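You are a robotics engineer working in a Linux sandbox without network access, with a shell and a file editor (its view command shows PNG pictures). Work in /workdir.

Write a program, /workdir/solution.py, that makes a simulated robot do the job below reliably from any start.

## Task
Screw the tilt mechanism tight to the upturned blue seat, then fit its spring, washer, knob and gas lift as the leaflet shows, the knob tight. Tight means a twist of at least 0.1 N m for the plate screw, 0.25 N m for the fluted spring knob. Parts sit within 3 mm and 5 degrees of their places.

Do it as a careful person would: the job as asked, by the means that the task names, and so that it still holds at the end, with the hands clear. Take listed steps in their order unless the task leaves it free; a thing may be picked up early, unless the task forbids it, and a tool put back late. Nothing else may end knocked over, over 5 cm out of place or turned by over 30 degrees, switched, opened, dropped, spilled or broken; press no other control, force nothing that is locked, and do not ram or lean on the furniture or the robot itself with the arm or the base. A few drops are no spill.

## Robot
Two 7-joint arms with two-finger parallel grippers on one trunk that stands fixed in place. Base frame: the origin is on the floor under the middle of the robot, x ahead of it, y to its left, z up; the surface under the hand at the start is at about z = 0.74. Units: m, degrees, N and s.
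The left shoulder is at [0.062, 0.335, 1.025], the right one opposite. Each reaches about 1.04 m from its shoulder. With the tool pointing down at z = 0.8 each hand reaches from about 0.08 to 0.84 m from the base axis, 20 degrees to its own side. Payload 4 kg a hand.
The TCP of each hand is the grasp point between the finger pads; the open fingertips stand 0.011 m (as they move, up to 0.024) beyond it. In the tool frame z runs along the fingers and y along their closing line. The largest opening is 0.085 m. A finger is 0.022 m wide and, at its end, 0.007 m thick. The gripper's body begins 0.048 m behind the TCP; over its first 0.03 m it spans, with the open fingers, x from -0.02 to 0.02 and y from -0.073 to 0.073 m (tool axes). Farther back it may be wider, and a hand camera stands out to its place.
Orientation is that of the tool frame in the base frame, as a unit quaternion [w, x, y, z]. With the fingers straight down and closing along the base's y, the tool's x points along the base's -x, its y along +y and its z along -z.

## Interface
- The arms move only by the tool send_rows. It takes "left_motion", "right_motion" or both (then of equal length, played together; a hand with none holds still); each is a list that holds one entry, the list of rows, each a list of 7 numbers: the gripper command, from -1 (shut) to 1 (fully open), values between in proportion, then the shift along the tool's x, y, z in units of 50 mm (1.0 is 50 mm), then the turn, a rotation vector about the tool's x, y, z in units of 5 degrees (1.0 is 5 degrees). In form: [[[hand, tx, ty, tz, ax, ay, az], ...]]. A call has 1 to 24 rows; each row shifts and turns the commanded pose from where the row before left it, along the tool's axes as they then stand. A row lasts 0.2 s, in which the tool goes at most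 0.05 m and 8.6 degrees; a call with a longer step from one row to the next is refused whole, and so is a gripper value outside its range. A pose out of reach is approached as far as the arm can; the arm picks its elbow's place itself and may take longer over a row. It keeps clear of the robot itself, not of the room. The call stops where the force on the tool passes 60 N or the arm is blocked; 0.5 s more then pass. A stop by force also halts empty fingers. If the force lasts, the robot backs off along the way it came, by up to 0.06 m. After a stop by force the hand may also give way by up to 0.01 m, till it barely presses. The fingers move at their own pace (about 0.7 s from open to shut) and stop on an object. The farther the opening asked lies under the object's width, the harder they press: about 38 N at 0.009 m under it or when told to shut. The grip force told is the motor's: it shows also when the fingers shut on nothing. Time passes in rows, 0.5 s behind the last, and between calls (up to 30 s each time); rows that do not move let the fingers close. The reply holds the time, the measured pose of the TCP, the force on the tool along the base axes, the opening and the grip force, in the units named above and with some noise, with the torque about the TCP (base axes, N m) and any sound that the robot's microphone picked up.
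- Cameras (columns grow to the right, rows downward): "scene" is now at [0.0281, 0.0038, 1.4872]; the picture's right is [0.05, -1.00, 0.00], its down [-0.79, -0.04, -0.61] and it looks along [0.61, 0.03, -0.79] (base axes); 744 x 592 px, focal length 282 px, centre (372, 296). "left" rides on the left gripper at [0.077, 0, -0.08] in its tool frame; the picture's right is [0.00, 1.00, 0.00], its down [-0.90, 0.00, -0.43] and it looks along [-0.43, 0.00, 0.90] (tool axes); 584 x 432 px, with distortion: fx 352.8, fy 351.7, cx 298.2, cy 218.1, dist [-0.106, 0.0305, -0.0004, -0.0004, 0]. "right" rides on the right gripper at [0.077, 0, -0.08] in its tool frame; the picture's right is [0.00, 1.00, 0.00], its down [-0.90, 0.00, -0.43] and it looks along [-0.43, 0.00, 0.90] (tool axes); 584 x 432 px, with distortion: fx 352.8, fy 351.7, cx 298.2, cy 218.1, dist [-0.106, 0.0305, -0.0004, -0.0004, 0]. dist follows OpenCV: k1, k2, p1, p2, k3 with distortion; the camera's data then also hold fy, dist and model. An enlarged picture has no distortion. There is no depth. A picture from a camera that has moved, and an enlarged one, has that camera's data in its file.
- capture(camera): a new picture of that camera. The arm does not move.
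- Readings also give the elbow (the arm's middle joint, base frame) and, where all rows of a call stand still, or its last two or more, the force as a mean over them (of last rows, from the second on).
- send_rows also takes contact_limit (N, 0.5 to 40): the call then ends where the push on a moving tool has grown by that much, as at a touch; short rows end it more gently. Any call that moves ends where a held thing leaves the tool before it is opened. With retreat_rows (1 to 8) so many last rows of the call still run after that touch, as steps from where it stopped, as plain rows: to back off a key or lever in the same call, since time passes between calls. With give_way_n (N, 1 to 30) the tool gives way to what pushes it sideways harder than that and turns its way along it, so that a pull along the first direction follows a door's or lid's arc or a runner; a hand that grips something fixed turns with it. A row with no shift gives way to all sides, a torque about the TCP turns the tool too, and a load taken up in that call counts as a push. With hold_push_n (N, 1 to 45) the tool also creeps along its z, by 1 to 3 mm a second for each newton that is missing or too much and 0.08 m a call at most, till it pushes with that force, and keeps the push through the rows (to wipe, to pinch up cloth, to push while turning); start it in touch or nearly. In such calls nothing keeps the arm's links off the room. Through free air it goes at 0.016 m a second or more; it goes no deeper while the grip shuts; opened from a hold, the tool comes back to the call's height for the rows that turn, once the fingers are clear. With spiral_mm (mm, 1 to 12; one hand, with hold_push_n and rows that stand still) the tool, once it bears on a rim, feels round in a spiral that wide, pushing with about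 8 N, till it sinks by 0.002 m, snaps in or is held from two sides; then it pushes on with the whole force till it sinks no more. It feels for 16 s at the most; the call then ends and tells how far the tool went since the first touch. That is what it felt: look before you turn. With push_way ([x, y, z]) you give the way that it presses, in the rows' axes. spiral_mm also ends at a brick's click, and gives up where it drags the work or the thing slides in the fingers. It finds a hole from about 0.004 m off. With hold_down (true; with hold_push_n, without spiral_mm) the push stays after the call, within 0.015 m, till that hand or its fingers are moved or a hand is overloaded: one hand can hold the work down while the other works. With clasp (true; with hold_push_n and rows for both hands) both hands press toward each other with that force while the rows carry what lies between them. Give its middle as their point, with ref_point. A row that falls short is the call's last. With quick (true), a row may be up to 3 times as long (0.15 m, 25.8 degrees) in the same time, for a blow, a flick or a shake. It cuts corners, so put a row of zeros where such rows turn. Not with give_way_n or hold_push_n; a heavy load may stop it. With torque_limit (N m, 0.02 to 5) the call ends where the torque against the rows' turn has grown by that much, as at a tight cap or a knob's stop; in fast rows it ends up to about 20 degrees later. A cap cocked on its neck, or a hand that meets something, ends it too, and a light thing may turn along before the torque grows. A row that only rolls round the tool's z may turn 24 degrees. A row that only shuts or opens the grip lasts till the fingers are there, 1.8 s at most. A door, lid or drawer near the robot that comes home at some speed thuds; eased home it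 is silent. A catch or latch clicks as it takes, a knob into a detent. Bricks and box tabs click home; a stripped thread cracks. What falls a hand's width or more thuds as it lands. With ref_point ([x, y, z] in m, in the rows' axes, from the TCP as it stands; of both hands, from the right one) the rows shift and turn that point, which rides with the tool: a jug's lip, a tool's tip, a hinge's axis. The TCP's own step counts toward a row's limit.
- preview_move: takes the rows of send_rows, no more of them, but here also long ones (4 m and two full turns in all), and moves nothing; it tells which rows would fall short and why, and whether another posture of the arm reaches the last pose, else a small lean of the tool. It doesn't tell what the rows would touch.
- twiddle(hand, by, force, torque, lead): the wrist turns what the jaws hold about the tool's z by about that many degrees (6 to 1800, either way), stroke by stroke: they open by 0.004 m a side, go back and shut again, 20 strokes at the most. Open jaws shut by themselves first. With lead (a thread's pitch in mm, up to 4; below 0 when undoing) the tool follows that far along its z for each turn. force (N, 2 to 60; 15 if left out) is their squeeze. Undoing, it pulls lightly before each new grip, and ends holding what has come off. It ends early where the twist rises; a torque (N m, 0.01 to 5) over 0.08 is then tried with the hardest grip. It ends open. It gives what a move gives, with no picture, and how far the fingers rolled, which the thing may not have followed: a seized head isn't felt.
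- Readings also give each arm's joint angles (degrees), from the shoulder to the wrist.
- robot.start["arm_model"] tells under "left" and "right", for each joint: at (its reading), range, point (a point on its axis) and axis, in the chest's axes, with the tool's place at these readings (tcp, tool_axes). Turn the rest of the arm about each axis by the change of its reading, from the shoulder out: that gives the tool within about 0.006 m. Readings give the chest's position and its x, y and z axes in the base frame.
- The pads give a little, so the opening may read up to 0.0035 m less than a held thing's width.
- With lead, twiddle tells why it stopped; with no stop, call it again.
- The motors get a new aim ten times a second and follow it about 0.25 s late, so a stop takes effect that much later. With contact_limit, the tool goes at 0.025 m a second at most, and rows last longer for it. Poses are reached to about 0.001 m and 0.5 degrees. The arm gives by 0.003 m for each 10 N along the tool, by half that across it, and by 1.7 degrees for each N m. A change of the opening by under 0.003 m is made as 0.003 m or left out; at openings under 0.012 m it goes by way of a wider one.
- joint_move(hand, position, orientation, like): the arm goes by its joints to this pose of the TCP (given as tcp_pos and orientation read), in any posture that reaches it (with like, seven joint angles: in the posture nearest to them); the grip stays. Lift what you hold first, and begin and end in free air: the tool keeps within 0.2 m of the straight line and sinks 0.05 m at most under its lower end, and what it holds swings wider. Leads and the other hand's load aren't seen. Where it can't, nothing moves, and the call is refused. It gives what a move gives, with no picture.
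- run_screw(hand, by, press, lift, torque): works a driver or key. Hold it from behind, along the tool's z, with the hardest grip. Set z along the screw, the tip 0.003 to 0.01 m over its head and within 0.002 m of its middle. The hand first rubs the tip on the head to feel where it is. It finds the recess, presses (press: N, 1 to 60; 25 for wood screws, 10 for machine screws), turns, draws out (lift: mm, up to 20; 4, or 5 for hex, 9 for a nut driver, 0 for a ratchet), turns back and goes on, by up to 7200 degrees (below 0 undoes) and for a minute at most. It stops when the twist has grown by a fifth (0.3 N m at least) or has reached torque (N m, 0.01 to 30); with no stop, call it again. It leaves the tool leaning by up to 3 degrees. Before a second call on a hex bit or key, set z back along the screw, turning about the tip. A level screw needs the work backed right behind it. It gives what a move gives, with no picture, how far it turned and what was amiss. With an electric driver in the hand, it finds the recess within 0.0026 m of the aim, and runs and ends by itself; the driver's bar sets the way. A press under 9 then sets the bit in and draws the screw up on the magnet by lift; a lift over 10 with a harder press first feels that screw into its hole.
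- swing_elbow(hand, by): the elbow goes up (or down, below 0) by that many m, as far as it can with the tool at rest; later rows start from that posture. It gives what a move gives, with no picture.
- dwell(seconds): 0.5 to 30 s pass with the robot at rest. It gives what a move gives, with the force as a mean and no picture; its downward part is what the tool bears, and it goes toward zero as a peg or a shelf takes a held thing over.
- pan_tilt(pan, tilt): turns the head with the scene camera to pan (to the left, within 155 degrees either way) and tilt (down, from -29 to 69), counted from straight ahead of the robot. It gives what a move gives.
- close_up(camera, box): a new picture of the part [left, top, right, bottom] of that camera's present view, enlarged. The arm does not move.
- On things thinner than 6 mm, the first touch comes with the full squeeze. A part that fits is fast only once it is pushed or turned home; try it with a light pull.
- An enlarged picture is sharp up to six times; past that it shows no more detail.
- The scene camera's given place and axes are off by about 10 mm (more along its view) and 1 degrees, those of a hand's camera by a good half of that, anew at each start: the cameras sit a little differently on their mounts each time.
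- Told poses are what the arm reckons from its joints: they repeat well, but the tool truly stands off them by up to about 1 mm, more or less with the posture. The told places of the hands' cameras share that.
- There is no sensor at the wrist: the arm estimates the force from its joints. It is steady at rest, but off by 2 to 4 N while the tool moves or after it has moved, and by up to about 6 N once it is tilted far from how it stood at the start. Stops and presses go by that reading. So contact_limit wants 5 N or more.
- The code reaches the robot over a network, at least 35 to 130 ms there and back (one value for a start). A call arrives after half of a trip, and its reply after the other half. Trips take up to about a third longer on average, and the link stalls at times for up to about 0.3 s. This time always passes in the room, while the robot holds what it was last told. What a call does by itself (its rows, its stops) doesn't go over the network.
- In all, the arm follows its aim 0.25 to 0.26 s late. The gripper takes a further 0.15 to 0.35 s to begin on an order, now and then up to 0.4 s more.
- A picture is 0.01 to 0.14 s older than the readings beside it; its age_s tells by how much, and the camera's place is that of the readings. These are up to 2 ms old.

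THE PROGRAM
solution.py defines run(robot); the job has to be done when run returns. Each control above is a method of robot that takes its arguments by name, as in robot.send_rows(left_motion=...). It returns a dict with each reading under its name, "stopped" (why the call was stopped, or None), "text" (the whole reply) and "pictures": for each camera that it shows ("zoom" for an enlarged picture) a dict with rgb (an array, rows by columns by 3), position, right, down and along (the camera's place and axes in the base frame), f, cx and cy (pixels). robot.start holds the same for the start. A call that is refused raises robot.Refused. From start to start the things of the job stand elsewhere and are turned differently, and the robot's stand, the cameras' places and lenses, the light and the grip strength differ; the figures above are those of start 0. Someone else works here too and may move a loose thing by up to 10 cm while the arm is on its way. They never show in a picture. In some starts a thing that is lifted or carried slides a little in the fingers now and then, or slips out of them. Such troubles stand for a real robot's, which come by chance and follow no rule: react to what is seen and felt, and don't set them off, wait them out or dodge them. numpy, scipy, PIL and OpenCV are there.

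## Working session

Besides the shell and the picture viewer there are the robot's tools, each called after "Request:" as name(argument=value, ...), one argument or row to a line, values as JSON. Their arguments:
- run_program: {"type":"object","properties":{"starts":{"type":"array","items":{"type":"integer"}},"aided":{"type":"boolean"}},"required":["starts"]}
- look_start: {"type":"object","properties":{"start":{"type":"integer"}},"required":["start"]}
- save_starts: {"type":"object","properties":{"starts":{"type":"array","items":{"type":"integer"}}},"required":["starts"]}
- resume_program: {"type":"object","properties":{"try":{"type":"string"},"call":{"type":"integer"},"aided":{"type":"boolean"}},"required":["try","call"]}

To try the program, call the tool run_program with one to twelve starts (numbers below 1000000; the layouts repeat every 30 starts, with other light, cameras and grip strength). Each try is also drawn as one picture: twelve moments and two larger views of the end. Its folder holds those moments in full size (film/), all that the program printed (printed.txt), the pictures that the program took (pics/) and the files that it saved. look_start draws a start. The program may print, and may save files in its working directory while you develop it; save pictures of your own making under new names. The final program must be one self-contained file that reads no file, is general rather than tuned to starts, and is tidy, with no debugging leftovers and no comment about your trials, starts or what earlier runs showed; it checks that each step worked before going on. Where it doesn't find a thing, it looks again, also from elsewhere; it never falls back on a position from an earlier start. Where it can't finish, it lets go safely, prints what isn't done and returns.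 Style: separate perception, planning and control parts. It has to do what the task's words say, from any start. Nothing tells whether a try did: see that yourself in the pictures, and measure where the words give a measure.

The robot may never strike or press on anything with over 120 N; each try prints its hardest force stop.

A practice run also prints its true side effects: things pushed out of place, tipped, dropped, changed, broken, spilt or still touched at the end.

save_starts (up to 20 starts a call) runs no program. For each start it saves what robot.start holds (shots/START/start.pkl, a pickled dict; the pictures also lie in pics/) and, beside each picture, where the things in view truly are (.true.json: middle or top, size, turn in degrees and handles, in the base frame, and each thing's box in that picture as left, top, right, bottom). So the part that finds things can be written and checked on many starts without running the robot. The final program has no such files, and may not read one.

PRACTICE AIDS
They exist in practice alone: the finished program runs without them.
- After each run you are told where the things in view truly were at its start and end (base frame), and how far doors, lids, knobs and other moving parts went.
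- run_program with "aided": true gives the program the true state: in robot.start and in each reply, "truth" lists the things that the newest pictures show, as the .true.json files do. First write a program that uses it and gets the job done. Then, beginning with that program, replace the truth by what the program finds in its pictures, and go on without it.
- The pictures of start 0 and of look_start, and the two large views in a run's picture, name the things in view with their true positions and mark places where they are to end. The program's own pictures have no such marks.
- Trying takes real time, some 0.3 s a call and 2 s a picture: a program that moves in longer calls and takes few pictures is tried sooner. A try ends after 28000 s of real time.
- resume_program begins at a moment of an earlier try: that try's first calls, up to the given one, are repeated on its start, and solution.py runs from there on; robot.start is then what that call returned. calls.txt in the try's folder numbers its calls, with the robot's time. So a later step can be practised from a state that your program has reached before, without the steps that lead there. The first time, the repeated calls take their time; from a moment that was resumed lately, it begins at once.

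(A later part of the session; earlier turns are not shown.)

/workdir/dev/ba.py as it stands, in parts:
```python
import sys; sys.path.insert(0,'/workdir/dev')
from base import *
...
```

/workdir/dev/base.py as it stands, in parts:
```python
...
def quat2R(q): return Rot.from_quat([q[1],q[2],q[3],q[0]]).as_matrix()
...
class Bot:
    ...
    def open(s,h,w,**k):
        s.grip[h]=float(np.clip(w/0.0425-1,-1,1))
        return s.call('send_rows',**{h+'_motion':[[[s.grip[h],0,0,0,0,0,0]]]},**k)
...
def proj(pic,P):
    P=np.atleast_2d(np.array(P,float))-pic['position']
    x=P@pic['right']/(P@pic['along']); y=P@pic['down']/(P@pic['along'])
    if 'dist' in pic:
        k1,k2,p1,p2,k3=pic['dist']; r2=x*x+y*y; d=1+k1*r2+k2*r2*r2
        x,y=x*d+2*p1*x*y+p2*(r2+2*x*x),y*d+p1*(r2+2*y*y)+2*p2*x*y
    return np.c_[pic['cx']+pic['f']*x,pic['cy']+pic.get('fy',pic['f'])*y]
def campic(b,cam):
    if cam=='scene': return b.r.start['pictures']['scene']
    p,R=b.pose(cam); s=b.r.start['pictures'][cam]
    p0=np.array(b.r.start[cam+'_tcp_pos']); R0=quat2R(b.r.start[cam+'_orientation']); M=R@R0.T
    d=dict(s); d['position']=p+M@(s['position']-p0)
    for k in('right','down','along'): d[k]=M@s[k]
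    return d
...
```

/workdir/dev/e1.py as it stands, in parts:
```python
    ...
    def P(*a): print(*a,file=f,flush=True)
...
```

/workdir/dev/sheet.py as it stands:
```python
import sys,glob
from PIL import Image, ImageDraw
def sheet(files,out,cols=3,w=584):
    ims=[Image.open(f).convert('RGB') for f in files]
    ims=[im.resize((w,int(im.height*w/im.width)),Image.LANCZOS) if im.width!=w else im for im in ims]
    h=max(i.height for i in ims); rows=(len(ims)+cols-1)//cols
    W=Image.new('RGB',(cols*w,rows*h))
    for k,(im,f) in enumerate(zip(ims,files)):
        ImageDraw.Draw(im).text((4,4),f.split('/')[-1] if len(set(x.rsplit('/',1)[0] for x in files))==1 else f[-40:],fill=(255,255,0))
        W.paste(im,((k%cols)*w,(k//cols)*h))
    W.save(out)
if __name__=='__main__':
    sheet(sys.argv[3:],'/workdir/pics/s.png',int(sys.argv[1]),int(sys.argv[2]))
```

```bash
cd /workdir; cat runs/007_start0/out.txt | cut -c1-700; F=($(ls runs/007_start0/pics/*zoom.png)); python3 dev/sheet.py 3 584 ${F[@]}
```

```text
moved 1.6 [0.5, -0.55, 0.9493] [0.0, 0.0, 1.0, 0.0] [-0.3, 0.4, -0.9] 0.0851 [5.9, 37.5, 55.9, 86.9, -31.9, 72.7, -125.9]
dwell 2.7 [0.5001, -0.5497, 0.9497] [0.001, 0.0, 1.0, -0.001] [-0.3, 0.4, -1.2] 0.0851 [6.1, 37.4, 56.0, 87.0, -31.9, 72.6, -125.9]
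dwell 3.7 [0.5001, -0.5497, 0.9496] [0.001, 0.0, 1.0, -0.001] [-0.4, 0.5, -1.0] 0.0851 [6.1, 37.4, 56.0, 87.0, -31.9, 72.6, -125.9]
zero 4.5 [0.5001, -0.5497, 0.9496] [0.001, 0.0, 1.0, -0.001] [-0.4, 0.6, -1.1] 0.0851 [6.1, 37.4, 56.0, 87.0, -31.9, 72.6, -125.9]
zero 5.3 [0.5001, -0.5497, 0.9496] [0.001, 0.0, 1.0, -0.001] [-0.3, 0.6, -1.0] 0.0851 [6.1, 37.4, 56.0, 87.0, -31.9, 72.6, -125.9]
y+0.3 6.0 [0.5001, -0.5497, 0.9496] [0.001, 0.0, 1.0, -0.001] [-0.4, 0.5, -1.0] 0.0851 [6.1, 37.4, 56.0, 87.0, -31.9, 72.6, -125.9]
y+0.3 6.8 [0.5002, -0.5489, 0.9496] [0.001, 0.0, 1.0, -0.001] [0.7, 0.3, -0.5] 0.0851 [6.2, 37.4, 56.0, 87.1, -31.9, 72.5, -126.0]
y+0.3 7.6 [0.5003, -0.5489, 0.9497] [0.001, 0.0, 1.0, -0.001] [0.5, 0.3, -0.4] 0.0851 [6.2, 37.4, 56.0, 87.1, -31.9, 72.5, -126.0]
y+0.3 8.4 [0.5003, -0.5489, 0.9496] [0.001, 0.0, 1.0, -0.001] [0.5, 0.2, -0.4] 0.0851 [6.2, 37.4, 56.0, 87.1, -31.9, 72.5, -126.0]
z+1 9.2 [0.5001, -0.5488, 0.9484] [0.001, 0.0, 1.0, -0.001] [0.7, -0.2, 0.2] 0.0851 [6.2, 37.4, 56.0, 87.2, -31.9, 72.4, -126.0]
z+1 9.9 [0.4999, -0.5488, 0.9474] [0.001, 0.0, 1.0, -0.001] [0.8, 0.6, 0.0] 0.0851 [6.2, 37.5, 55.9, 87.3, -32.0, 72.2, -125.9]
z+1 10.7 [0.5003, -0.5487, 0.9464] [0.001, 0.0, 1.0, -0.001] [0.2, -0.2, -0.2] 0.0851 [6.2, 37.6, 55.9, 87.4, -32.1, 72.1, -125.8]
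y+90 settle 12.1 [0.4999, -0.4579, 0.9469] [0.001, 0.0, 1.0, -0.001] [0.5, 1.9, -0.1] 0.0851 [20.0, 33.8, 57.8, 94.2, -30.2, 69.0, -135.4]
dwell 13.2 [0.4999, -0.458, 0.947] [0.001, 0.0, 1.0, -0.001] [0.5, 1.9, 0.1] 0.0851 [20.0, 33.8, 57.8, 94.2, -30.3, 69.0, -135.3]
{'stopped': None, 'text': 'right hand would fall short: row 2, 3 (row 2: joint 6, 7 at its end (1 is at the shoulder); short by 0.002 m and 36.0 degrees; another posture of the arm reaches the last pose)', 'right hand would fall short': 'row 2, 3 (row 2: joint 6, 7 at its end (1 is at the shoulder); short by 0.002 m and 36.0 degrees; another posture of the arm reaches the last pose)'}
{'stopped': None, 'text': 'every row is in reach', 'every row is in reach': ''}
{'stopped': None, 'text': 'right hand would fall short: row 1 (row 1: joint 4 at its end (1 is at the shoulder); short by 0.151 m and 0.0 degrees; no clear posture reaches the last pose from here)', 'right hand would fall short': 'row 1 (row 1: joint 4 at its end (1 is at the shoulder); short by 0.151 m and 0.0 degrees; no clear posture reaches the last pose from here)'}
open 0.085000 16.4 [0.5501, -0.5203, 0.8397] [0.0, 0.0, 1.0, 0.001] [0.8, -0.2, -0.4] 0.0851 [6.1, 48.7, 49.3, 87.8, -40.1, 62.4, -127.3]
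open 0.050000 18.8 [0.55, -0.5203, 0.8397] [0.0, 0.0, 1.0, 0.001] [0.9, -0.4, -0.4] 0.0504 [6.1, 48.7, 49.3, 87.8, -40.1, 62.4, -127.3]
open 0.025000 21.3 [0.55, -0.5203, 0.8397] [0.0, 0.0, 1.0, 0.001] [0.9, -0.3, -0.4] 0.0252 [6.1, 48.7, 49.3, 87.8, -40.1, 62.4, -127.3]
open 0.012000 23.7 [0.55, -0.5203, 0.8397] [0.0, 0.0, 1.0, 0.001] [0.7, -0.4, -0.4] 0.0119 [6.1, 48.7, 49.3, 87.8, -40.1, 62.4, -127.3]
open 0.000000 26.2 [0.5501, -0.5203, 0.8397] [0.0, 0.0, 1.0, 0.001] [0.8, -0.3, -0.4] 0.0 [6.1, 48.7, 49.3, 87.8, -40.1, 62.4, -127.3]
r 36.5 [0.4509, -0.1013, 1.0007] [0.0, 0.0, 1.0, 0.001] [2.3, -0.4, 0.3] 0.0199 [75.9, 42.3, 84.7, 89.5, -42.3, 86.9, -170.2]
l 36.5 [0.4591, 0.2021, 1.0095] [0.299, 0.573, 0.702, -0.298] [-0.7, -1.3, -0.2] 0.0851 [-22.3, 107.5, -167.0, 109.6, 78.3, 117.5, 175.5]
jm 44.9 [0.4496, -0.1996, 1.0499] [-0.001, 0.966, 0.0, 0.259] [1.8, -0.2, -0.1] 0.0199 [57.8, -3.8, 27.6, 117.2, 24.4, 42.1, -44.6]
time_s: 44.9
left_tcp_pos: [0.4591, 0.2013, 1.0094]
left_orientation: [0.299, 0.573, 0.702, -0.298]
left_contact_force: [-0.9, -1.7, -0.2]
left_wrist_torque: [0.13, -0.17, -0.01]
left_opening: 0.0851
```

View /workdir/pics/s.png

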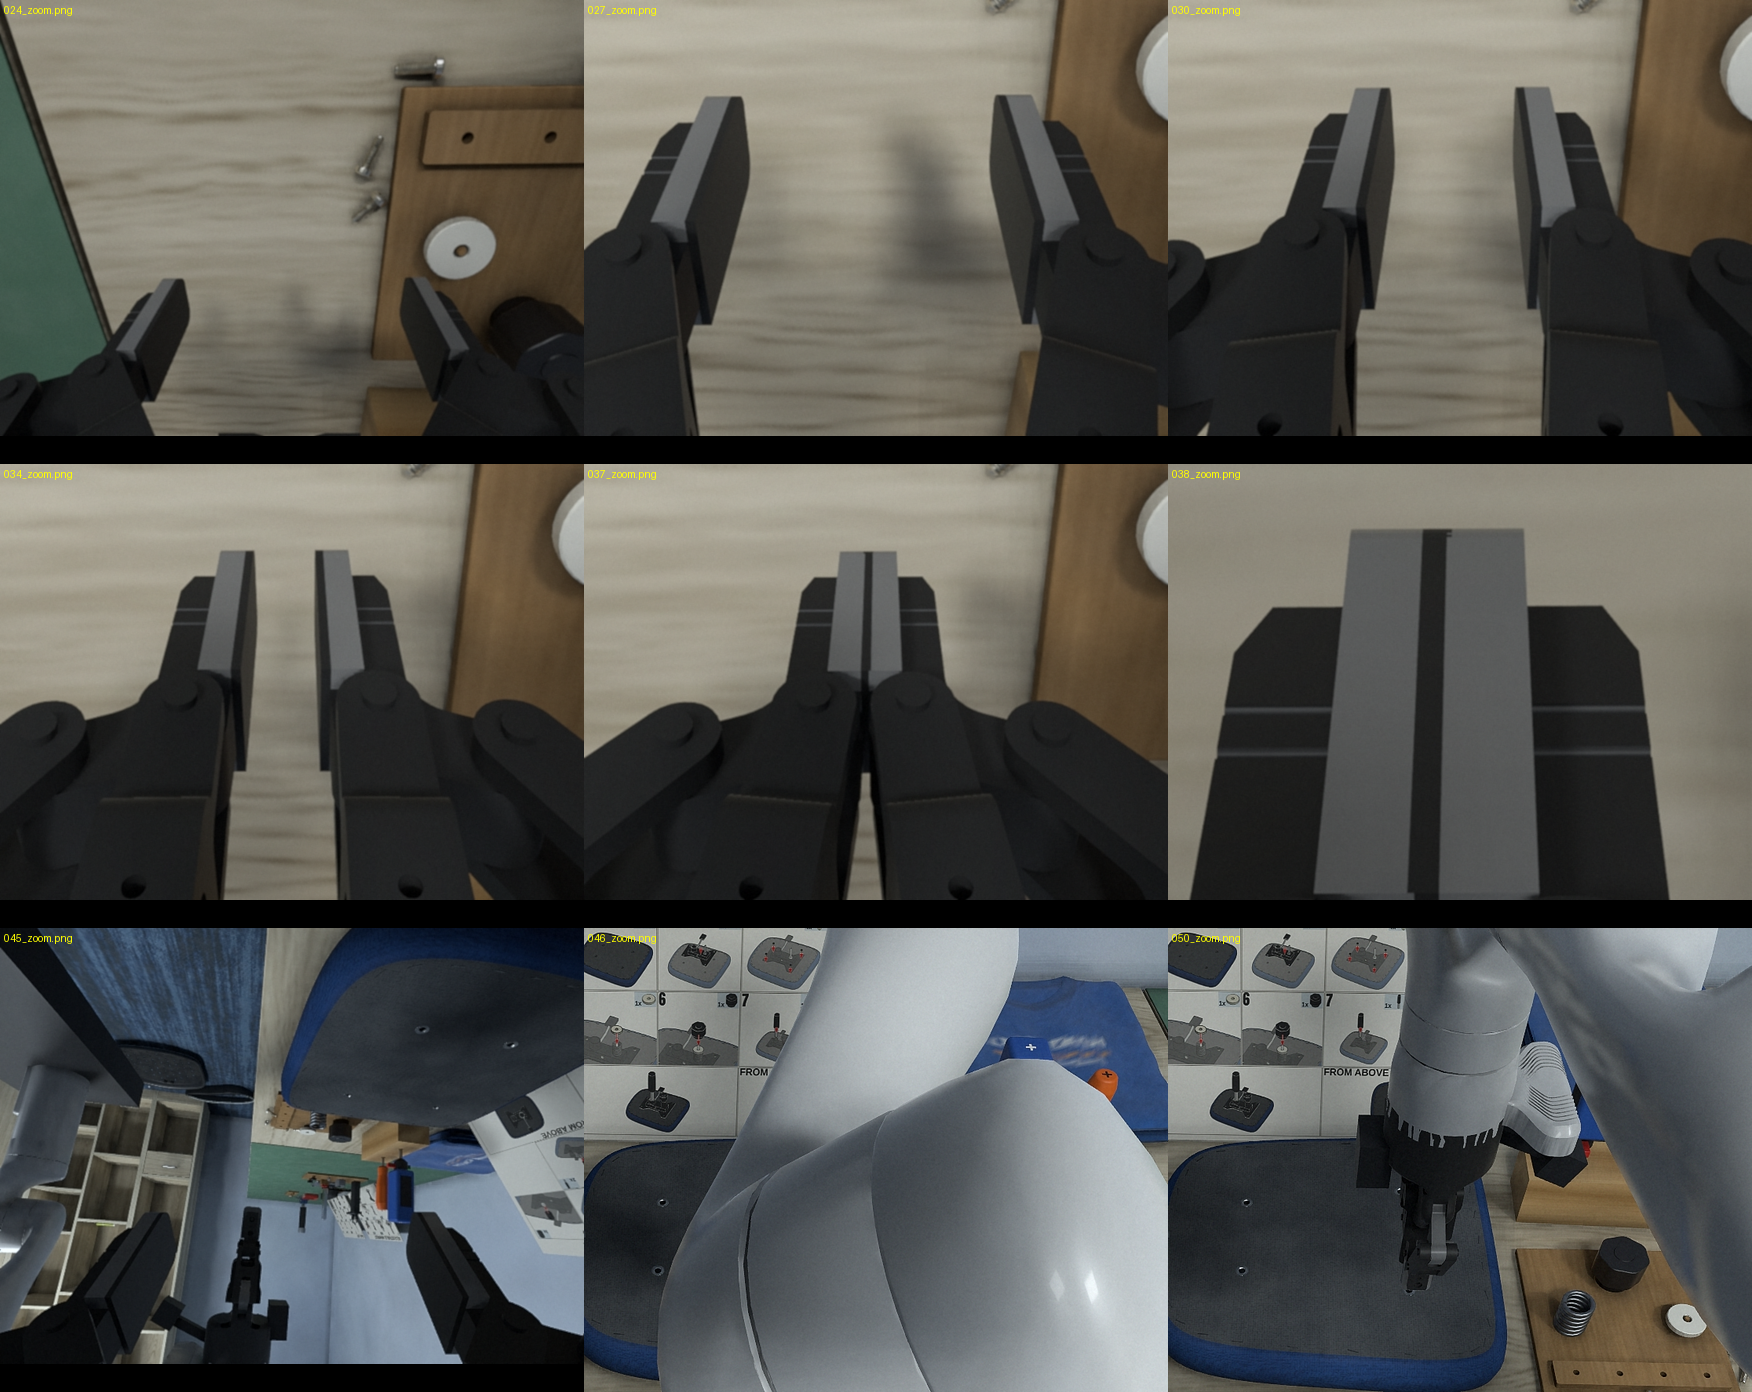

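```bash
cd /workdir && cat > dev/m1.py <<'E'
import sys; sys.path.insert(0,'/workdir/dev')
from base import *
log=pickle.load(open('runs/007_start0/log.pkl','rb'))
def rect(z,O,U,V,ur,vr,res):
    us=np.arange(ur[0],ur[1],res);vs=np.arange(vr[0],vr[1],res)
    G=O+us[None,:,None]*U+vs[:,None,None]*V
    uv=proj(z,G.reshape(-1,3)).reshape(len(vs),len(us),2).astype(np.float32)-0.5
    im=cv2.remap(z['rgb'],uv[...,0],uv[...,1],cv2.INTER_CUBIC)
    im=(255*(im/255.)**0.6).astype(np.uint8)
    for u in np.arange(np.ceil(ur[0]/0.02)*0.02,ur[1],0.02):
        x=int((u-ur[0])/res);cv2.line(im,(x,0),(x,im.shape[0]),(255,255,0) if abs(u)>1e-6 else (255,0,0),1);cv2.putText(im,'%d'%round(u*1000),(x+2,10),0,0.35,(255,0,0))
    for v in np.arange(np.ceil(vr[0]/0.02)*0.02,vr[1],0.02):
        y=int((v-vr[0])/res);cv2.line(im,(0,y),(im.shape[1],y),(255,255,0) if abs(v)>1e-6 else (255,0,0),1);cv2.putText(im,'%d'%round(v*1000),(2,y-2),0,0.35,(255,0,0))
    return im
h,o,z=log[6]; p=np.array(o['right_tcp_pos']);R=quat2R(o['right_orientation'])
a=rect(z,p,R[:,0],R[:,2],(-0.1,0.13),(-0.22,0.04),0.0004)
h,o,z=log[8]; p=np.array(o['right_tcp_pos']);R=quat2R(o['right_orientation'])
b=rect(z,p,R[:,0],R[:,2],(-0.1,0.13),(-0.22,0.04),0.0004)
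st=pickle.load(open('shots/1/start.pkl','rb'));z=st['pictures']['scene']; p=np.array(st['left_tcp_pos']);R=quat2R(st['left_orientation'])
c=rect(z,p+R[:,0]*0.07,R[:,1],R[:,2],(-0.115,0.115),(-0.22,0.04),0.0004)
cv2.imwrite('pics/s.png',np.hstack([a,b[:,:a.shape[1]],c])[...,::-1])
E
python3 dev/m1.py
```

```text
(no output)
```

View /workdir/pics/s.png

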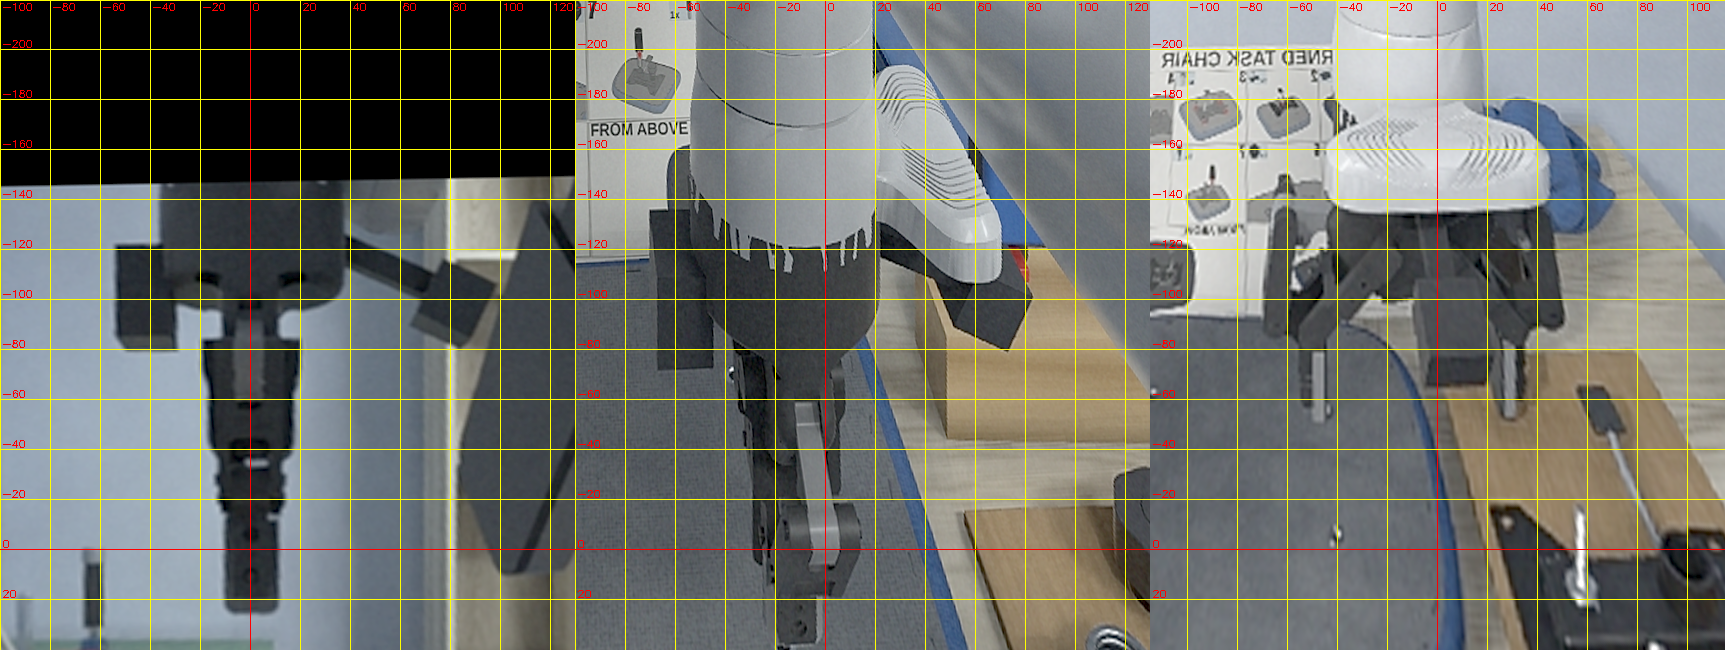

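```bash
cd /workdir && cat > dev/k2.py <<'E'
import sys; sys.path.insert(0,'/workdir/dev')
from base import *
np.set_printoptions(precision=1,suppress=True,linewidth=160)
st=pickle.load(open('shots/0/start.pkl','rb'))
class K:
    def __init__(s,m,chest):
        s.P=np.array(m['point'])+chest;s.A=np.array(m['axis']);s.A/=np.linalg.norm(s.A,axis=1)[:,None];s.q0=np.radians(m['at']);s.t=np.array(m['tcp'])+chest;s.T=np.array(m['tool_axes']).T
    def fk(s,q):
        R=np.eye(3);t=np.zeros(3);P=[];A=[]
        Rs=Rot.from_rotvec(s.A*(q-s.q0)[:,None]).as_matrix()
        for i in range(7):
            P.append(R@s.P[i]+t);A.append(R@s.A[i])
            t=t+R@(s.P[i]-Rs[i]@s.P[i]);R=R@Rs[i]
        p=R@s.t+t;P=np.array(P);A=np.array(A)
        return p,R@s.T,np.vstack([np.cross(A,p-P).T,A.T]),P
    def follow(s,q,p1,R1,W=np.ones(7)):
        p0,R0,_,_=s.fk(q);rv=Rot.from_matrix(R0.T@R1).as_rotvec()
        for a in np.linspace(0,1,30)[1:]:
            for it in range(3):
                p,R,J,_=s.fk(q);e=np.r_[p0+a*(p1-p0)-p,Rot.from_matrix(R0@Rot.from_rotvec(rv*a).as_matrix()@R.T).as_rotvec()]
                q=q+W*(J.T@np.linalg.solve(J*W@J.T+1e-5*np.eye(6),e))
        return q
import re
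for run in('005_start0','006_start0'):
  prev={}
  for l in open(f'runs/{run}/printed.txt'):
    m=re.search(r'(left|right) t \S+ p \[(.*?)\] z \[(.*?)\] y \[(.*?)\].*J \[(.*?)\]',l)
    if not m: continue
    h=m[1];k=K(st['arm_model'][h],np.array(st['chest position']));q=np.radians(eval(m[5]))
    p,R,_,_=k.fk(q)
    if h in prev: print(h,(p-np.array(m[2].split(),float))*1000,np.degrees(q),np.degrees(k.follow(prev[h],p,R)-q))
    prev[h]=q
E
python3 dev/k2.py
```

```text
left [-0.4 -0.1 -0.2] [-16.9  16.6 -30.6 141.8 128.4  18.   44.2] [ 5.4 -1.   6.6  0.2  4.8 -1.7 -5. ]
left [-0.2  0.6 -0.4] [ -2.8  -1.7 -26.1 135.5  76.2  16.2  86.9] [-0.8  0.  -0.7 -0.  -0.  -0.   0. ]
right [-0.  -0.   0.2] [  17.4   23.4   32.2  145.  -139.    27.   -34.4] [ 6.9  1.8  9.6  0.2  6.9  3.2 -7. ]
right [ 0.4 -0.3  0.4] [  13.2    7.4   22.6  134.1 -124.4   10.2  -50.9] [-0.6 -0.  -0.6 -0.  -0.3 -0.1  0.3]
right [-0.3  0.2  0.1] [   8.1   35.7   37.7  105.2  -28.4   48.8 -136.5] [-0.7 -0.3 -1.2 -0.   0.9 -0.3 -0.8]
right [-0.1  0.5 -0.3] [  53.    71.3  110.9   53.1  -86.8  117.4 -175.1] [-0.   0.   0.1 -0.  -0.1  0.   0. ]
right [-0.2 -0.2  0.7] [  53.    71.2  110.9   53.2  -86.7  117.4 -175.6] [-0.   0.   0.1 -0.  -0.1  0.   0. ]
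right [-0.3  0.  -0.1] [  53.2   71.3  110.9   53.8  -86.5  117.3 -175.6] [-0.   0.   0.1 -0.  -0.1  0.1  0. ]
right [-0.   0.1  0.5] [  77.8   76.1  116.7   93.   -81.1   96.3 -159.7] [-2.6  4.9  6.6 -0.1 -5.1  7.4  0.5]
right [-0.6 -0.1 -0.7] [  86.1   70.6  125.4   95.   -71.3  102.2 -160.5] [-0.   0.   0.  -0.  -0.   0.1  0. ]
right [-0.1 -0.3 -0.3] [  56.3   62.4   96.9   75.1  -74.1  100.4 -108. ] [-0.3  2.4  3.8 -0.  -3.2  3.1  0.7]
right [-0.2 -0.3 -0.4] [  51.5   68.    91.7   52.3  -72.8  104.4 -157.3] [-0.   1.5  3.6  0.  -3.2  1.9  0.5]
left [ 0.1 -0.1  0.1] [ 35.7  68.3 -38.6   2.2  38.  109.5  92.7] [-0.   0.  -1.4  0.   1.4 -0.  -0.1]
left [-0.1 -0.1 -0.6] [ 35.7  68.3 -38.6   2.3  38.  109.5  92.7] [ 0.  0. -0. -0.  0.  0. -0.]
left [0.3 0.1 0.7] [ 15.6  55.8 -42.2  37.4  24.4  82.7  40.2] [-0.3  0.2 -1.3 -0.   1.1  0.2 -0.4]
left [ 0.3 -0.1  0.1] [ 18.5  42.2 -48.7  79.6  52.5  66.1 103.5] [-0.8  0.7 -1.9 -0.   1.4  0.9 -0.8]
left [-0.4 -0.2 -0.3] [ 19.7  33.6 -53.6  81.4  46.9  73.8 100.9] [ 0.4 -0.3  0.9  0.  -0.6 -0.4  0.4]
left [0.6 0.2 0.1] [  0.9  52.9 -66.3  64.4  47.9  78.6 173.7] [-0.2  0.3 -0.8 -0.   0.7  0.3 -0.3]
left [0.4 0.3 0.2] [ 20.4  62.9 -53.5  34.3  45.9  94.4 152. ] [-0.1  0.2 -0.9 -0.   0.8  0.2 -0.2]
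```

```bash
mkdir -p /workdir/src && cd /workdir && cat > src/a_common.py <<'E'
"""Assembles the tilt mechanism, its screws, spring, washer, knob and gas lift on a seat."""
import itertools

import cv2
import numpy as np
from scipy import ndimage
from scipy.optimize import least_squares
from scipy.spatial.transform import Rotation

# ======================================================================================
# Geometry
# ======================================================================================

MM = 0.001
X, Y, UP = np.eye(3)


class Failure(Exception):
    """A step of the job did not work."""


def unit(v):
    v = np.asarray(v, float)
    return v / np.linalg.norm(v, axis=-1, keepdims=True)


def norm(v):
    return np.linalg.norm(v, axis=-1)


def turn(axis, degrees):
    return Rotation.from_rotvec(unit(axis) * np.radians(degrees)).as_matrix()


def rotvec(matrix):
    return Rotation.from_matrix(matrix).as_rotvec()


def spin(vector):
    return Rotation.from_rotvec(vector).as_matrix()


def heading(degrees):
    return np.array([np.cos(np.radians(degrees)), np.sin(np.radians(degrees)), 0.0])


def bearing(v):
    return float(np.degrees(np.arctan2(v[1], v[0])))


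def angle(a, b):
    return float(np.degrees(np.arccos(np.clip(unit(a) @ unit(b), -1, 1))))


def wrap(degrees, period=360.0):
    return (degrees + period / 2) % period - period / 2


def swing(a, b):
    """The smallest rotation that takes direction a to direction b."""
    axis = np.cross(unit(a), unit(b))
    if norm(axis) < 1e-9:
        return np.eye(3) if np.dot(a, b) > 0 else turn(across(a)[0], 180)
    return turn(axis, angle(a, b))


def across(axis):
    """Two unit vectors square to the axis and to each other."""
    axis = unit(axis)
    u = unit(np.cross(axis, X if abs(axis[0]) < 0.8 else Y))
    return u, np.cross(axis, u)


def level(point, z):
    return np.array([point[0], point[1], z])


def tool_axes(yaw, pitch):
    """Fingers down, then swung by pitch toward the heading yaw; the camera trails them."""
    return turn(UP, yaw) @ np.diag([-1.0, 1.0, -1.0]) @ turn(Y, -pitch)


class Pose:
    """A rigid placement: position p and axes R (as columns)."""

    def __init__(self, p=(0, 0, 0), R=None):
        self.p = np.array(p, float)
        self.R = np.eye(3) if R is None else np.array(R, float)

    def __matmul__(self, other):
        return Pose(self.p + self.R @ other.p, self.R @ other.R)

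    def __call__(self, points):
        return np.asarray(points, float) @ self.R.T + self.p

    def inverse(self):
        return Pose(-self.R.T @ self.p, self.R.T)

    def shifted(self, offset):
        return Pose(self.p + offset, self.R)

    def turned(self, rotation, about):
        return Pose(about + rotation @ (self.p - about), rotation @ self.R)

    def nudged(self, six):
        """This pose after a small shift and turn, both in its own axes."""
        return self @ Pose(six[:3], spin(six[3:6]))

    def gap(self, other):
        """Distance (m) and angle (degrees) to another pose."""
        return norm(other.p - self.p), np.degrees(norm(rotvec(self.R.T @ other.R)))

    def toward(self, other, share):
        return Pose(self.p + share * (other.p - self.p),
                    self.R @ spin(share * rotvec(self.R.T @ other.R)))

    @property
    def axis(self):
        return self.R[:, 2]

    @property
    def yaw(self):
        return bearing(self.R[:, 0])

E
cat > src/c_kin.py <<'E'

# ======================================================================================
# Planning
# ======================================================================================

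class Kinematics:
    """The joint model of one arm; every method works on a batch of postures (radians)."""

    def __init__(self, model, chest):
        self.points = chest(model["point"])
        self.axes = unit(np.array(model["axis"]) @ chest.R.T)
        self.home = np.radians(model["at"])
        self.low, self.high = np.radians(model["range"]).T
        self.tool = chest @ Pose(model["tcp"], spin(rotvec(np.array(model["tool_axes"]).T)))
        self.shoulder = self.points[1]
        self.skew = np.cross(np.eye(3)[None], self.axes[:, None])

    def forward(self, q):
        """Tool positions, tool axes, Jacobians and joint positions."""
        R = np.tile(np.eye(3), (len(q), 1, 1))
        t = np.zeros((len(q), 3))
        joints, axes = [], []
        for point, axis, K, a in zip(self.points, self.axes, self.skew, (q - self.home).T):
            joints.append(R @ point + t)
            axes.append(R @ axis)
            a = a[:, None, None]
            R = R @ (np.eye(3) + np.sin(a) * K + (1 - np.cos(a)) * (K @ K))
            t = joints[-1] - R @ point
        p = R @ self.tool.p + t
        joints, axes = np.stack(joints, 1), np.stack(axes, 1)
        jacobian = np.concatenate([np.cross(axes, p[:, None] - joints), axes], 2)
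        return p, R @ self.tool.R, jacobian.transpose(0, 2, 1), joints

    def step(self, q, p, R, damping=1e-4):
        """One least-motion step toward the poses; also the error that stood before it."""
        now_p, now_R, J, _ = self.forward(q)
        error = np.concatenate([p - now_p, rotvec(R @ now_R.transpose(0, 2, 1))], 1)
        Jt = J.transpose(0, 2, 1)
        dq = (Jt @ np.linalg.solve(J @ Jt + damping * np.eye(6), error[..., None]))[..., 0]
        dq /= np.maximum(1.0, np.abs(dq).max(1) / 0.5)[:, None]
        return q + dq, norm(error)

    def postures(self, pose, count=48):
        """Postures within the joints' ranges that put the tool at the pose."""
        rng = np.random.default_rng(0)
        q = rng.uniform(self.low, self.high, (count, 7))
        q[:, 0] *= 0.5
        q[:, 1] = rng.uniform(0.0, 1.1, count)
        q[:, 2] *= 0.45
        for _ in range(30):
            q, error = self.step(q, pose.p, pose.R[None], 1e-3)
            q = wrap(q, 2 * np.pi)
            q[:, 3] = np.clip(q[:, 3], self.low[3], self.high[3] + 0.1)
        return q[(error < 2e-3) & (self.margin(q) > 0)]

    def margin(self, q):
        """Degrees left to the nearest end of a joint's range, a straight elbow being one."""
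        room = np.degrees(np.minimum(q - self.low, self.high - q))
        room[:, 3] = np.minimum(room[:, 3], (np.degrees(q[:, 3]) - 6) / 1.5)
        return room.min(1)

    def comfort(self, q):
        """The margin, lessened where the elbow hangs low or swings in toward the trunk."""
        elbow = self.forward(q)[3][:, 3] - self.shoulder
        inward = -elbow[:, 1] * np.sign(self.shoulder[1])
        trunk = np.hypot(np.maximum(0.335 - inward, 0), np.maximum(elbow[:, 0], 0))
        return np.minimum.reduce([self.margin(q), (elbow[:, 2] - 0.08) * 150,
                                  (trunk - 0.17) * 200, (elbow[:, 0] + 0.2) * 150])

    def follow(self, q, poses):
        """Postures after straight moves through the poses, and the least comfort on the way."""
        least = self.comfort(q)
        for a, b in zip(poses, poses[1:]):
            distance, degrees = a.gap(b)
            count = int(max(distance / 0.03, degrees / 6)) + 1
            for share in np.arange(1, count + 1) / count:
                pose = a.toward(b, share)
                before = q
                for _ in range(3):
                    q, error = self.step(q, pose.p, pose.R[None])
                whirl = np.degrees(np.abs(q - before).max(1))
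                least = np.minimum.reduce([least, self.comfort(q), 50 - whirl,
                                           np.where(error < 2e-3, 90, -90)])
        return q, least

E
cat > dev/ctl0.py <<'E'
import pickle,time
np.set_printoptions(precision=4,suppress=True,linewidth=200)
OUT=open('out.txt','w')
def P(*a): print(*a,file=OUT,flush=True)
LOG=[]
def savelog(): pickle.dump(LOG,open('log.pkl','wb'))
class Link:
    def __init__(s,robot): s.robot=robot; s.state=robot.start; s.truth=robot.start.get('truth')
    def __call__(s,name,**k):
        o=getattr(s.robot,name)(**k)
        if 'left_tcp_pos' in o: s.state=o
        if o.get('truth'): s.truth=o['truth']
        return o
    def true(s,name): return [t for t in s.truth if t['name']==name]
class Arm:
    def __init__(s,link,side):
        s.link=link;s.side=side;st=link.robot.start
        s.model=link.robot.start.get('arm_model') or pickle.load(open('/workdir/shots/0/start.pkl','rb'))['arm_model']
        s.kin=Kinematics(s.model[side],Pose(st['chest position']))
        s.width=st[side+'_opening'] if st[side+'_gripper_force']<10 else 0.0
    def read(s,k): return np.array(s.link.state[s.side+'_'+k])
    @property
    def pose(s):
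        w,x,y,z=s.read('orientation'); return Pose(s.read('tcp_pos'),Rotation.from_quat([x,y,z,w]).as_matrix())
    @property
    def q(s): return np.radians(s.read('joint angles'))[None]
    def g(s): return float(np.clip(s.width/0.0425-1,-1,1))
    def rows(s,poses,step=0.04,deg=7):
        rows=[];a=s.pose
        for b in poses:
            d,t=a.gap(b);n=int(max(d/step,t/deg))+1;prev=a
            for i in range(1,n+1):
                c=a.toward(b,i/n);r=prev.inverse()@c;prev=c
                rows.append([s.g(),*map(float,r.p/0.05),*map(float,np.degrees(rotvec(r.R))/5)])
            a=b
        return rows
    def send(s,rows,**k):
        for i in range(0,len(rows),24):
            o=s.link('send_rows',**{s.side+'_motion':[rows[i:i+24]]},**k)
            if o['stopped']: break
        return o
    def move(s,*poses,step=0.04,deg=7,settle=1,**k):
        o=s.send(s.rows(poses,step,deg)+[[s.g(),0,0,0,0,0,0]]*settle,**k)
        d,t=s.pose.gap(poses[-1])
        if d>0.003 or t>2: P('SHORT',d,t,o['stopped'],extra(o))
        return o
    def still(s,n=1,**k): return s.send([[s.g(),0,0,0,0,0,0]]*n,**k)
    def grip(s,w): s.width=w; return s.still()
    def begin(s,poses):
        q,least=s.kin.follow(s.q,[s.pose]+list(poses))
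        if least[0]>8: return s.move(poses[0])
        Q=s.kin.postures(poses[0]);_,l=s.kin.follow(Q,poses)
        sc=np.minimum(l,25)-np.degrees(np.abs(Q-s.q).max(1))/40;i=np.argmax(sc);P('jm',least,l[i],np.degrees(Q[i]).round())
        x,y,z,w=Rotation.from_matrix(poses[0].R).as_quat()
        return s.link('joint_move',hand=s.side,position=poses[0].p.tolist(),orientation=[w,x,y,z],like=np.degrees(Q[i]).tolist())
    def show(s,tag='',o=None):
        P(tag,s.side,'t',s.link.state['time_s'],s.pose.p,'F',s.read('contact_force'),'T',s.read('wrist_torque'),'op',s.read('opening'),s.read('gripper_force'),'J',s.read('joint angles').round().astype(int),extra(o) if o else '')
    def snap(s,point=None,half=0.05,box=None):
        if point is not None:
            cam=s.pose@Pose([0.0767,0,-0.079],np.array([[0,1,0],[-0.9026,0,-0.4305],[-0.4305,0,0.9026]]).T)
            v=cam.inverse()(point);u,w=298+352*v[0]/v[2],218+352*v[1]/v[2];hw=np.clip(352*half/v[2],49,292);hh=hw*432/584
            u=np.clip(u,hw,584-hw);w=np.clip(w,hh,432-hh);box=[int(u-hw),int(w-hh),int(u+hw),int(w+hh)]
        z=s.link('close_up',camera=s.side,box=box or [0,0,584,432])['pictures']['zoom']
        LOG.append((s.side,{k:v for k,v in s.link.state.items() if k not in('pictures','truth')},z,s.link.truth))
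        return z
def extra(o):
    keep=[l for l in o['text'].split('\n') if not l.startswith(('time_s','left_','right_','chest','head pan','left joints','right joints'))]
    return (o['stopped'],keep)
def aim(point,dist,yaw,pitch):
    R=tool_axes(yaw,pitch);c=np.array(point)-R@np.array([-0.43,0,0.903])*dist
    return Pose(c-R@np.array([0.077,0,-0.08]),R)
E
cat > dev/e1.py <<'E'
def run(robot):
    link=Link(robot);L,R=Arm(link,'left'),Arm(link,'right')
    try:
        d=np.array(link.true('electric cross screwdriver')[0]['centre']);seat=np.array(link.true('blue task seat')[0]['centre'])
        G=Pose([d[0],d[1],0.90],tool_axes(0,55))
        seq=[G.shifted([-0.14,0,0.14]),G.shifted(-G.axis*0.08),G,G.shifted([0,0,0.09])]
        R.begin(seq);R.show('pre');R.move(seq[1]);R.snap();R.move(seq[2],step=0.02);R.show('at')
        R.show('grip',R.grip(0));R.snap()
        R.show('lift',R.move(seq[3],step=0.02))
        tipoff=np.array([0.001,0,0.746-0.90])
        target=np.array([seat[0]-0.02,seat[1]-0.12,0.795])
        L.begin([aim(target+[0,0,0.04],0.28,-60,-20)]);L.show('L')
        T=Pose(target-tipoff,G.R)
        R.move(T.shifted([0,0,0.04]));R.show('over');L.snap(target+[0,0,0.06],0.1);P([t for t in link.truth if 'electric' in t['name']])
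        o=R.move(T.shifted([0,0,-0.005]),step=0.004,contact_limit=5);R.show('touch',o)
        way=(G.R.T@-UP).tolist()
        for f in (5,8,12,16):
            o=R.still(6,hold_push_n=f,push_way=way);R.show('push%d'%f,o);L.snap(target+[0,0,0.02],0.04);P([t for t in link.truth if 'shaft' in t['name']])
        R.move(T.shifted([0,0,0.04]));R.show('up')
    finally: savelog()
E
cat src/a_common.py src/c_kin.py dev/ctl0.py dev/e1.py > solution.py
```

```text
(no output)
```

Request:
run_program(
  starts=[22],
  aided=true,
)

```text
start 22: the program crashed; ended at 10 s after 7 calls; force stops 0; side effects: seat drivers power is still touched; picture: runs/008_start22/film.png
truly, at the start (base frame, m): blue task seat middle [0.648, 0.034, 0.767], turned -90.0 degrees; small tilt mechanism middle [0.608, 0.367, 0.798], turned -90.0 degrees; tilt spring middle [0.568, -0.231, 0.77], turned -90.0 degrees; spring washer middle [0.568, -0.351, 0.762], turned -90.0 degrees; short gas lift middle [0.753, 0.314, 0.871], turned -90.0 degrees; plate screw middle [0.503, -0.225, 0.761], turned -90.0 degrees; plate screw middle [0.542, -0.3, 0.753], turned 132.0 degrees; plate screw middle [0.647, -0.405, 0.744], turned 25.0 degrees; plate screw middle [0.503, -0.357, 0.761], turned -90.0 degrees; fluted spring knob middle [0.633, -0.291, 0.771], turned -90.0 degrees; electric cross screwdriver middle [0.756, -0.248, 0.899], turned -90.0 degrees; knob board middle [0.578, -0.291, 0.753], turned -90.0 degrees; cross screwdriver middle [0.757, -0.334, 0.841], turned -90.0 degrees; way bar (green end pushed in: it drives in; red: o middle [0.752, -0.248, 0.848], slid to 0.005 (shut -0.005, open 0.005); electric cross screwdriver shaft middle [0.757, -0.248,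 0.795], turned to -0.1 degrees (shut 0.0, open 360.0); tool block middle [0.757, -0.291, 0.775], turned -90.0 degrees
truly, at the end (base frame, m): blue task seat middle [0.648, 0.034, 0.767], turned -90.0 degrees; small tilt mechanism middle [0.608, 0.367, 0.798], turned -90.0 degrees; tilt spring middle [0.568, -0.231, 0.77], turned -90.0 degrees; spring washer middle [0.568, -0.351, 0.762], turned -90.0 degrees; short gas lift middle [0.753, 0.314, 0.871], turned -90.0 degrees; plate screw middle [0.503, -0.225, 0.761], turned -90.0 degrees; plate screw middle [0.542, -0.3, 0.753], turned 132.0 degrees; fluted spring knob middle [0.633, -0.291, 0.771], turned -90.0 degrees; electric cross screwdriver middle [0.759, -0.248, 0.989], turned -90.0 degrees; way bar (green end pushed in: it drives in; red: o middle [0.754, -0.248, 0.939], slid to 0.005 (shut -0.005, open 0.005); electric cross screwdriver shaft middle [0.758, -0.248, 0.885], turned to -0.1 degrees (shut 0.0, open 360.0); cross screwdriver middle [0.757, -0.334, 0.841], turned -90.0 degrees; tool block middle [0.757, -0.291, 0.775], turned -90.0 degrees; knob board middle [0.578, -0.291, 0.753], turned -90.0 degrees; seat leaflet middle [0.953, 0.035, 0.873], turned -90.0 degrees; folded work t-shirt middle [1.045, -0.397, 0.769], turned -90.0 degrees
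truly, parts that move: way bar (green end pushed in: it drives in; red: o slides from -5 (shut) to 5 (open) mm: 5 at the start, 5 to 5 on the way, 5 at the end; electric cross screwdriver shaft turns from 0 (shut) to 360 (open) degrees: -0.1 at the start, -0.1 to -0.1 on the way, -0.1 at the end
Traceback (most recent call last):
  File "solution.py", line 292, in run
    L.begin([aim(target+[0,0,0.04],0.28,-60,-20)]);L.show('L')
    ~~~~~~~^^^^^^^^^^^^^^^^^^^^^^^^^^^^^^^^^^^^^^^
  File "solution.py", line 262, in begin
    sc=np.minimum(l,25)-np.degrees(np.abs(Q-s.q).max(1))/40;i=np.argmax(sc);P('jm',least,l[i],np.degrees(Q[i]).round())
                                                              ~~~~~~~~~^^^^
ValueError: attempt to get argmax of an empty sequence
```

```bash
cd /workdir; R=$(ls -d runs/* | tail -1); cat $R/out.txt | cut -c1-600; python3 dev/sheet.py 4 480 $R/pics/*zoom.png
```

```text
pre right t 3.0 [ 0.616  -0.2482  1.0398] F [-1.  -0.6 -1.1] T [ 0.18 -0.19  0.04] op 0.0852 0.0 J [-30  22 -57 121 110  33  68] 
at right t 6.2 [ 0.7562 -0.2475  0.8997] F [-1.5 -0.8 -1. ] T [ 0.19 -0.34  0.16] op 0.0852 0.0 J [-19  52 -47 104 132  43  63] 
grip right t 8.3 [ 0.7561 -0.2478  0.8999] F [-1.1 -0.4 -1.5] T [ 0.31 -0.38  0.11] op 0.0423 38.2 J [-19  52 -47 104 132  43  63] (None, [])
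lift right t 10.2 [ 0.757  -0.2485  0.9905] F [-1.4 -0.2 -4.5] T [ 0.23 -0.41 -0.01] op 0.0423 38.1 J [-19  41 -47 100 113  34  78] (None, [])
```

```bash
cd /workdir && sed -i 's/0.28,-60,-20)/0.25,-60,40)/' dev/e1.py && cat src/a_common.py src/c_kin.py dev/ctl0.py dev/e1.py > solution.py
```

```text
(no output)
```

Request:
run_program(
  starts=[22],
  aided=true,
)

```text
start 22: the program ran to its end; ended at 32 s after 20 calls; force stops 0; side effects: seat drivers power is still touched; picture: runs/009_start22/film.png
truly, at the start (base frame, m): blue task seat middle [0.648, 0.034, 0.767], turned -90.0 degrees; small tilt mechanism middle [0.608, 0.367, 0.798], turned -90.0 degrees; tilt spring middle [0.568, -0.231, 0.77], turned -90.0 degrees; spring washer middle [0.568, -0.351, 0.762], turned -90.0 degrees; short gas lift middle [0.753, 0.314, 0.871], turned -90.0 degrees; plate screw middle [0.503, -0.225, 0.761], turned -90.0 degrees; plate screw middle [0.542, -0.3, 0.753], turned 132.0 degrees; plate screw middle [0.647, -0.405, 0.744], turned 25.0 degrees; plate screw middle [0.503, -0.357, 0.761], turned -90.0 degrees; fluted spring knob middle [0.633, -0.291, 0.771], turned -90.0 degrees; electric cross screwdriver middle [0.756, -0.248, 0.899], turned -90.0 degrees; knob board middle [0.578, -0.291, 0.753], turned -90.0 degrees; cross screwdriver middle [0.757, -0.334, 0.841], turned -90.0 degrees; way bar (green end pushed in: it drives in; red: o middle [0.752, -0.248, 0.848], slid to 0.005 (shut -0.005, open 0.005); electric cross screwdriver shaft middle [0.757, -0.248, 0.795], turned to -0.1 degrees (shut 0.0, open 360.0); tool block middle [0.757, -0.291, 0.775], turned -90.0 degrees
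truly, at the end (base frame, m): blue task seat middle [0.648, 0.034, 0.767], turned -90.0 degrees; small tilt mechanism middle [0.608, 0.367, 0.798], turned -90.0 degrees; tilt spring middle [0.568, -0.231, 0.77], turned -90.0 degrees; spring washer middle [0.568, -0.351, 0.762], turned -90.0 degrees; short gas lift middle [0.753, 0.314, 0.871], turned -90.0 degrees; plate screw middle [0.503, -0.225, 0.761], turned -90.0 degrees; plate screw middle [0.542, -0.3, 0.753], turned 132.0 degrees; fluted spring knob middle [0.633, -0.291, 0.771], turned -90.0 degrees; electric cross screwdriver middle [0.629, -0.087, 0.977], turned -89.0 degrees; way bar (green end pushed in: it drives in; red: o middle [0.623, -0.087, 0.926], slid to 0.005 (shut -0.005, open 0.005); electric cross screwdriver shaft middle [0.627, -0.088, 0.873], turned to -1899.3 degrees (shut 0.0, open 360.0); cross screwdriver middle [0.758, -0.334, 0.841], turned -90.0 degrees; knob board middle [0.578, -0.291, 0.753], turned -90.0 degrees; tool block middle [0.757, -0.291, 0.775], turned -90.0 degrees; seat leaflet middle [0.953, 0.035, 0.873], turned -90.0 degrees; mechanism board middle [0.638, 0.369, 0.764], turned -90.0 degrees
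truly, parts that move: way bar (green end pushed in: it drives in; red: o slides from -5 (shut) to 5 (open) mm: 5 at the start, 5 to 5 on the way, 5 at the end; electric cross screwdriver shaft turns from 0 (shut) to 360 (open) degrees: -0.1 at the start, -1899.3 to -0.1 on the way, -1899.3 at the end
```

```bash
cd /workdir; R=$(ls -d runs/* | tail -1); tail -n +5 $R/out.txt | cut -c1-500; python3 dev/sheet.py 4 440 $R/pics/*zoom.png
```

```text
jm [-30.1749] 35.61395792630085 [ 15.  31.  -6. 105. 119. -25.  93.]
L left t 17.9 [0.5694 0.0154 0.9268] F [ 2.8 -1.5 -0.3] T [-0.03  0.48 -0.19] op 0.0852 0.0 J [ 15  31  -6 105 118 -25  94] 
over right t 20.0 [ 0.627  -0.0865  0.9889] F [ 0.  -0.4 -4.2] T [ 0.15 -0.14  0.01] op 0.042 38.9 J [  4  37 -51 111 107  57  62] 
[{'name': 'electric cross screwdriver', 'centre': [0.629, -0.086, 0.988], 'size': [0.042, 0.042, 0.134], 'yaw': -90.0, 'tilt': 1, 'foot_top_z': [0.92, 1.055]}, {'name': 'electric cross screwdriver shaft', 'centre': [0.628, -0.086, 0.884], 'moves': 'turns', 'axis': [0.01, 0.0, 1.0], 'pivot': [0.628, -0.086, 0.835], 'now': -0.1, 'shut_open': [0.0, 360.0]}]
SHORT 0.005664803615307357 0.23064248018911207 stopped in row 12 (right hand): the force on the tool changed by as much as was asked; the commanded pose now lies on the row's line, as far along as the tool got ("stopped in row 12 (right hand): the force on the tool changed by as much as was asked; the commanded pose now lies on the row's line, as far along as the tool got", ["stopped in row 12 (right hand): the force on the tool changed by as much as was asked; the commanded pose now lies on the
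touch right t 23.2 [ 0.6267 -0.0868  0.9496] F [-0.7 -1.2 -2. ] T [ 0.21 -0.12  0.12] op 0.042 38.7 J [  5  42 -49 113 113  60  55] ("stopped in row 12 (right hand): the force on the tool changed by as much as was asked; the commanded pose now lies on the row's line, as far along as the tool got", ["stopped in row 12 (right hand): the force on the tool changed by as much as was asked; the commanded pose now lies on the row's line, as far along as the tool got"])
push5 right t 25.0 [ 0.6259 -0.0851  0.9496] F [ 0.2 -0.5  2.3] T [ 0.29 -0.08  0.08] op 0.042 38.3 J [  5  42 -49 113 114  60  54] (None, [])
[{'name': 'electric cross screwdriver shaft', 'centre': [0.628, -0.085, 0.844], 'moves': 'turns', 'axis': [0.01, 0.0, 1.0], 'pivot': [0.627, -0.085, 0.795], 'now': -66.9, 'shut_open': [0.0, 360.0]}]
push8 right t 26.8 [ 0.6264 -0.0849  0.9494] F [ 0.1 -0.1  5.1] T [ 0.34 -0.1   0.08] op 0.042 38.6 J [  5  42 -49 113 114  60  54] (None, [])
[{'name': 'electric cross screwdriver shaft', 'centre': [0.629, -0.084, 0.844], 'moves': 'turns', 'axis': [0.0, 0.0, 1.0], 'pivot': [0.629, -0.084, 0.795], 'now': -333.9, 'shut_open': [0.0, 360.0]}]
push12 right t 28.7 [ 0.6267 -0.0851  0.9493] F [-0.1 -1.7 10.7] T [ 0.23 -0.13  0.19] op 0.042 38.3 J [  5  42 -49 113 114  60  54] (None, [])
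[{'name': 'electric cross screwdriver shaft', 'centre': [0.629, -0.085, 0.844], 'moves': 'turns', 'axis': [0.0, 0.0, 1.0], 'pivot': [0.629, -0.085, 0.795], 'now': -854.7, 'shut_open': [0.0, 360.0]}]
push16 right t 30.6 [ 0.6266 -0.0846  0.9493] F [-1.2 -1.5 11.8] T [ 0.24 -0.27  0.36] op 0.042 38.1 J [  6  42 -49 113 114  60  54] (None, [])
[{'name': 'electric cross screwdriver shaft', 'centre': [0.629, -0.084, 0.844], 'moves': 'turns', 'axis': [0.0, 0.0, 1.0], 'pivot': [0.629, -0.085, 0.795], 'now': -1708.0, 'shut_open': [0.0, 360.0]}]
SHORT 0.010846658471621714 0.849679040391666 None (None, [])
up right t 31.6 [ 0.6271 -0.087   0.9782] F [-0.9 -0.4 -4.1] T [ 0.34 -0.2   0.06] op 0.042 38.6 J [  4  38 -50 111 107  57  62] 
```

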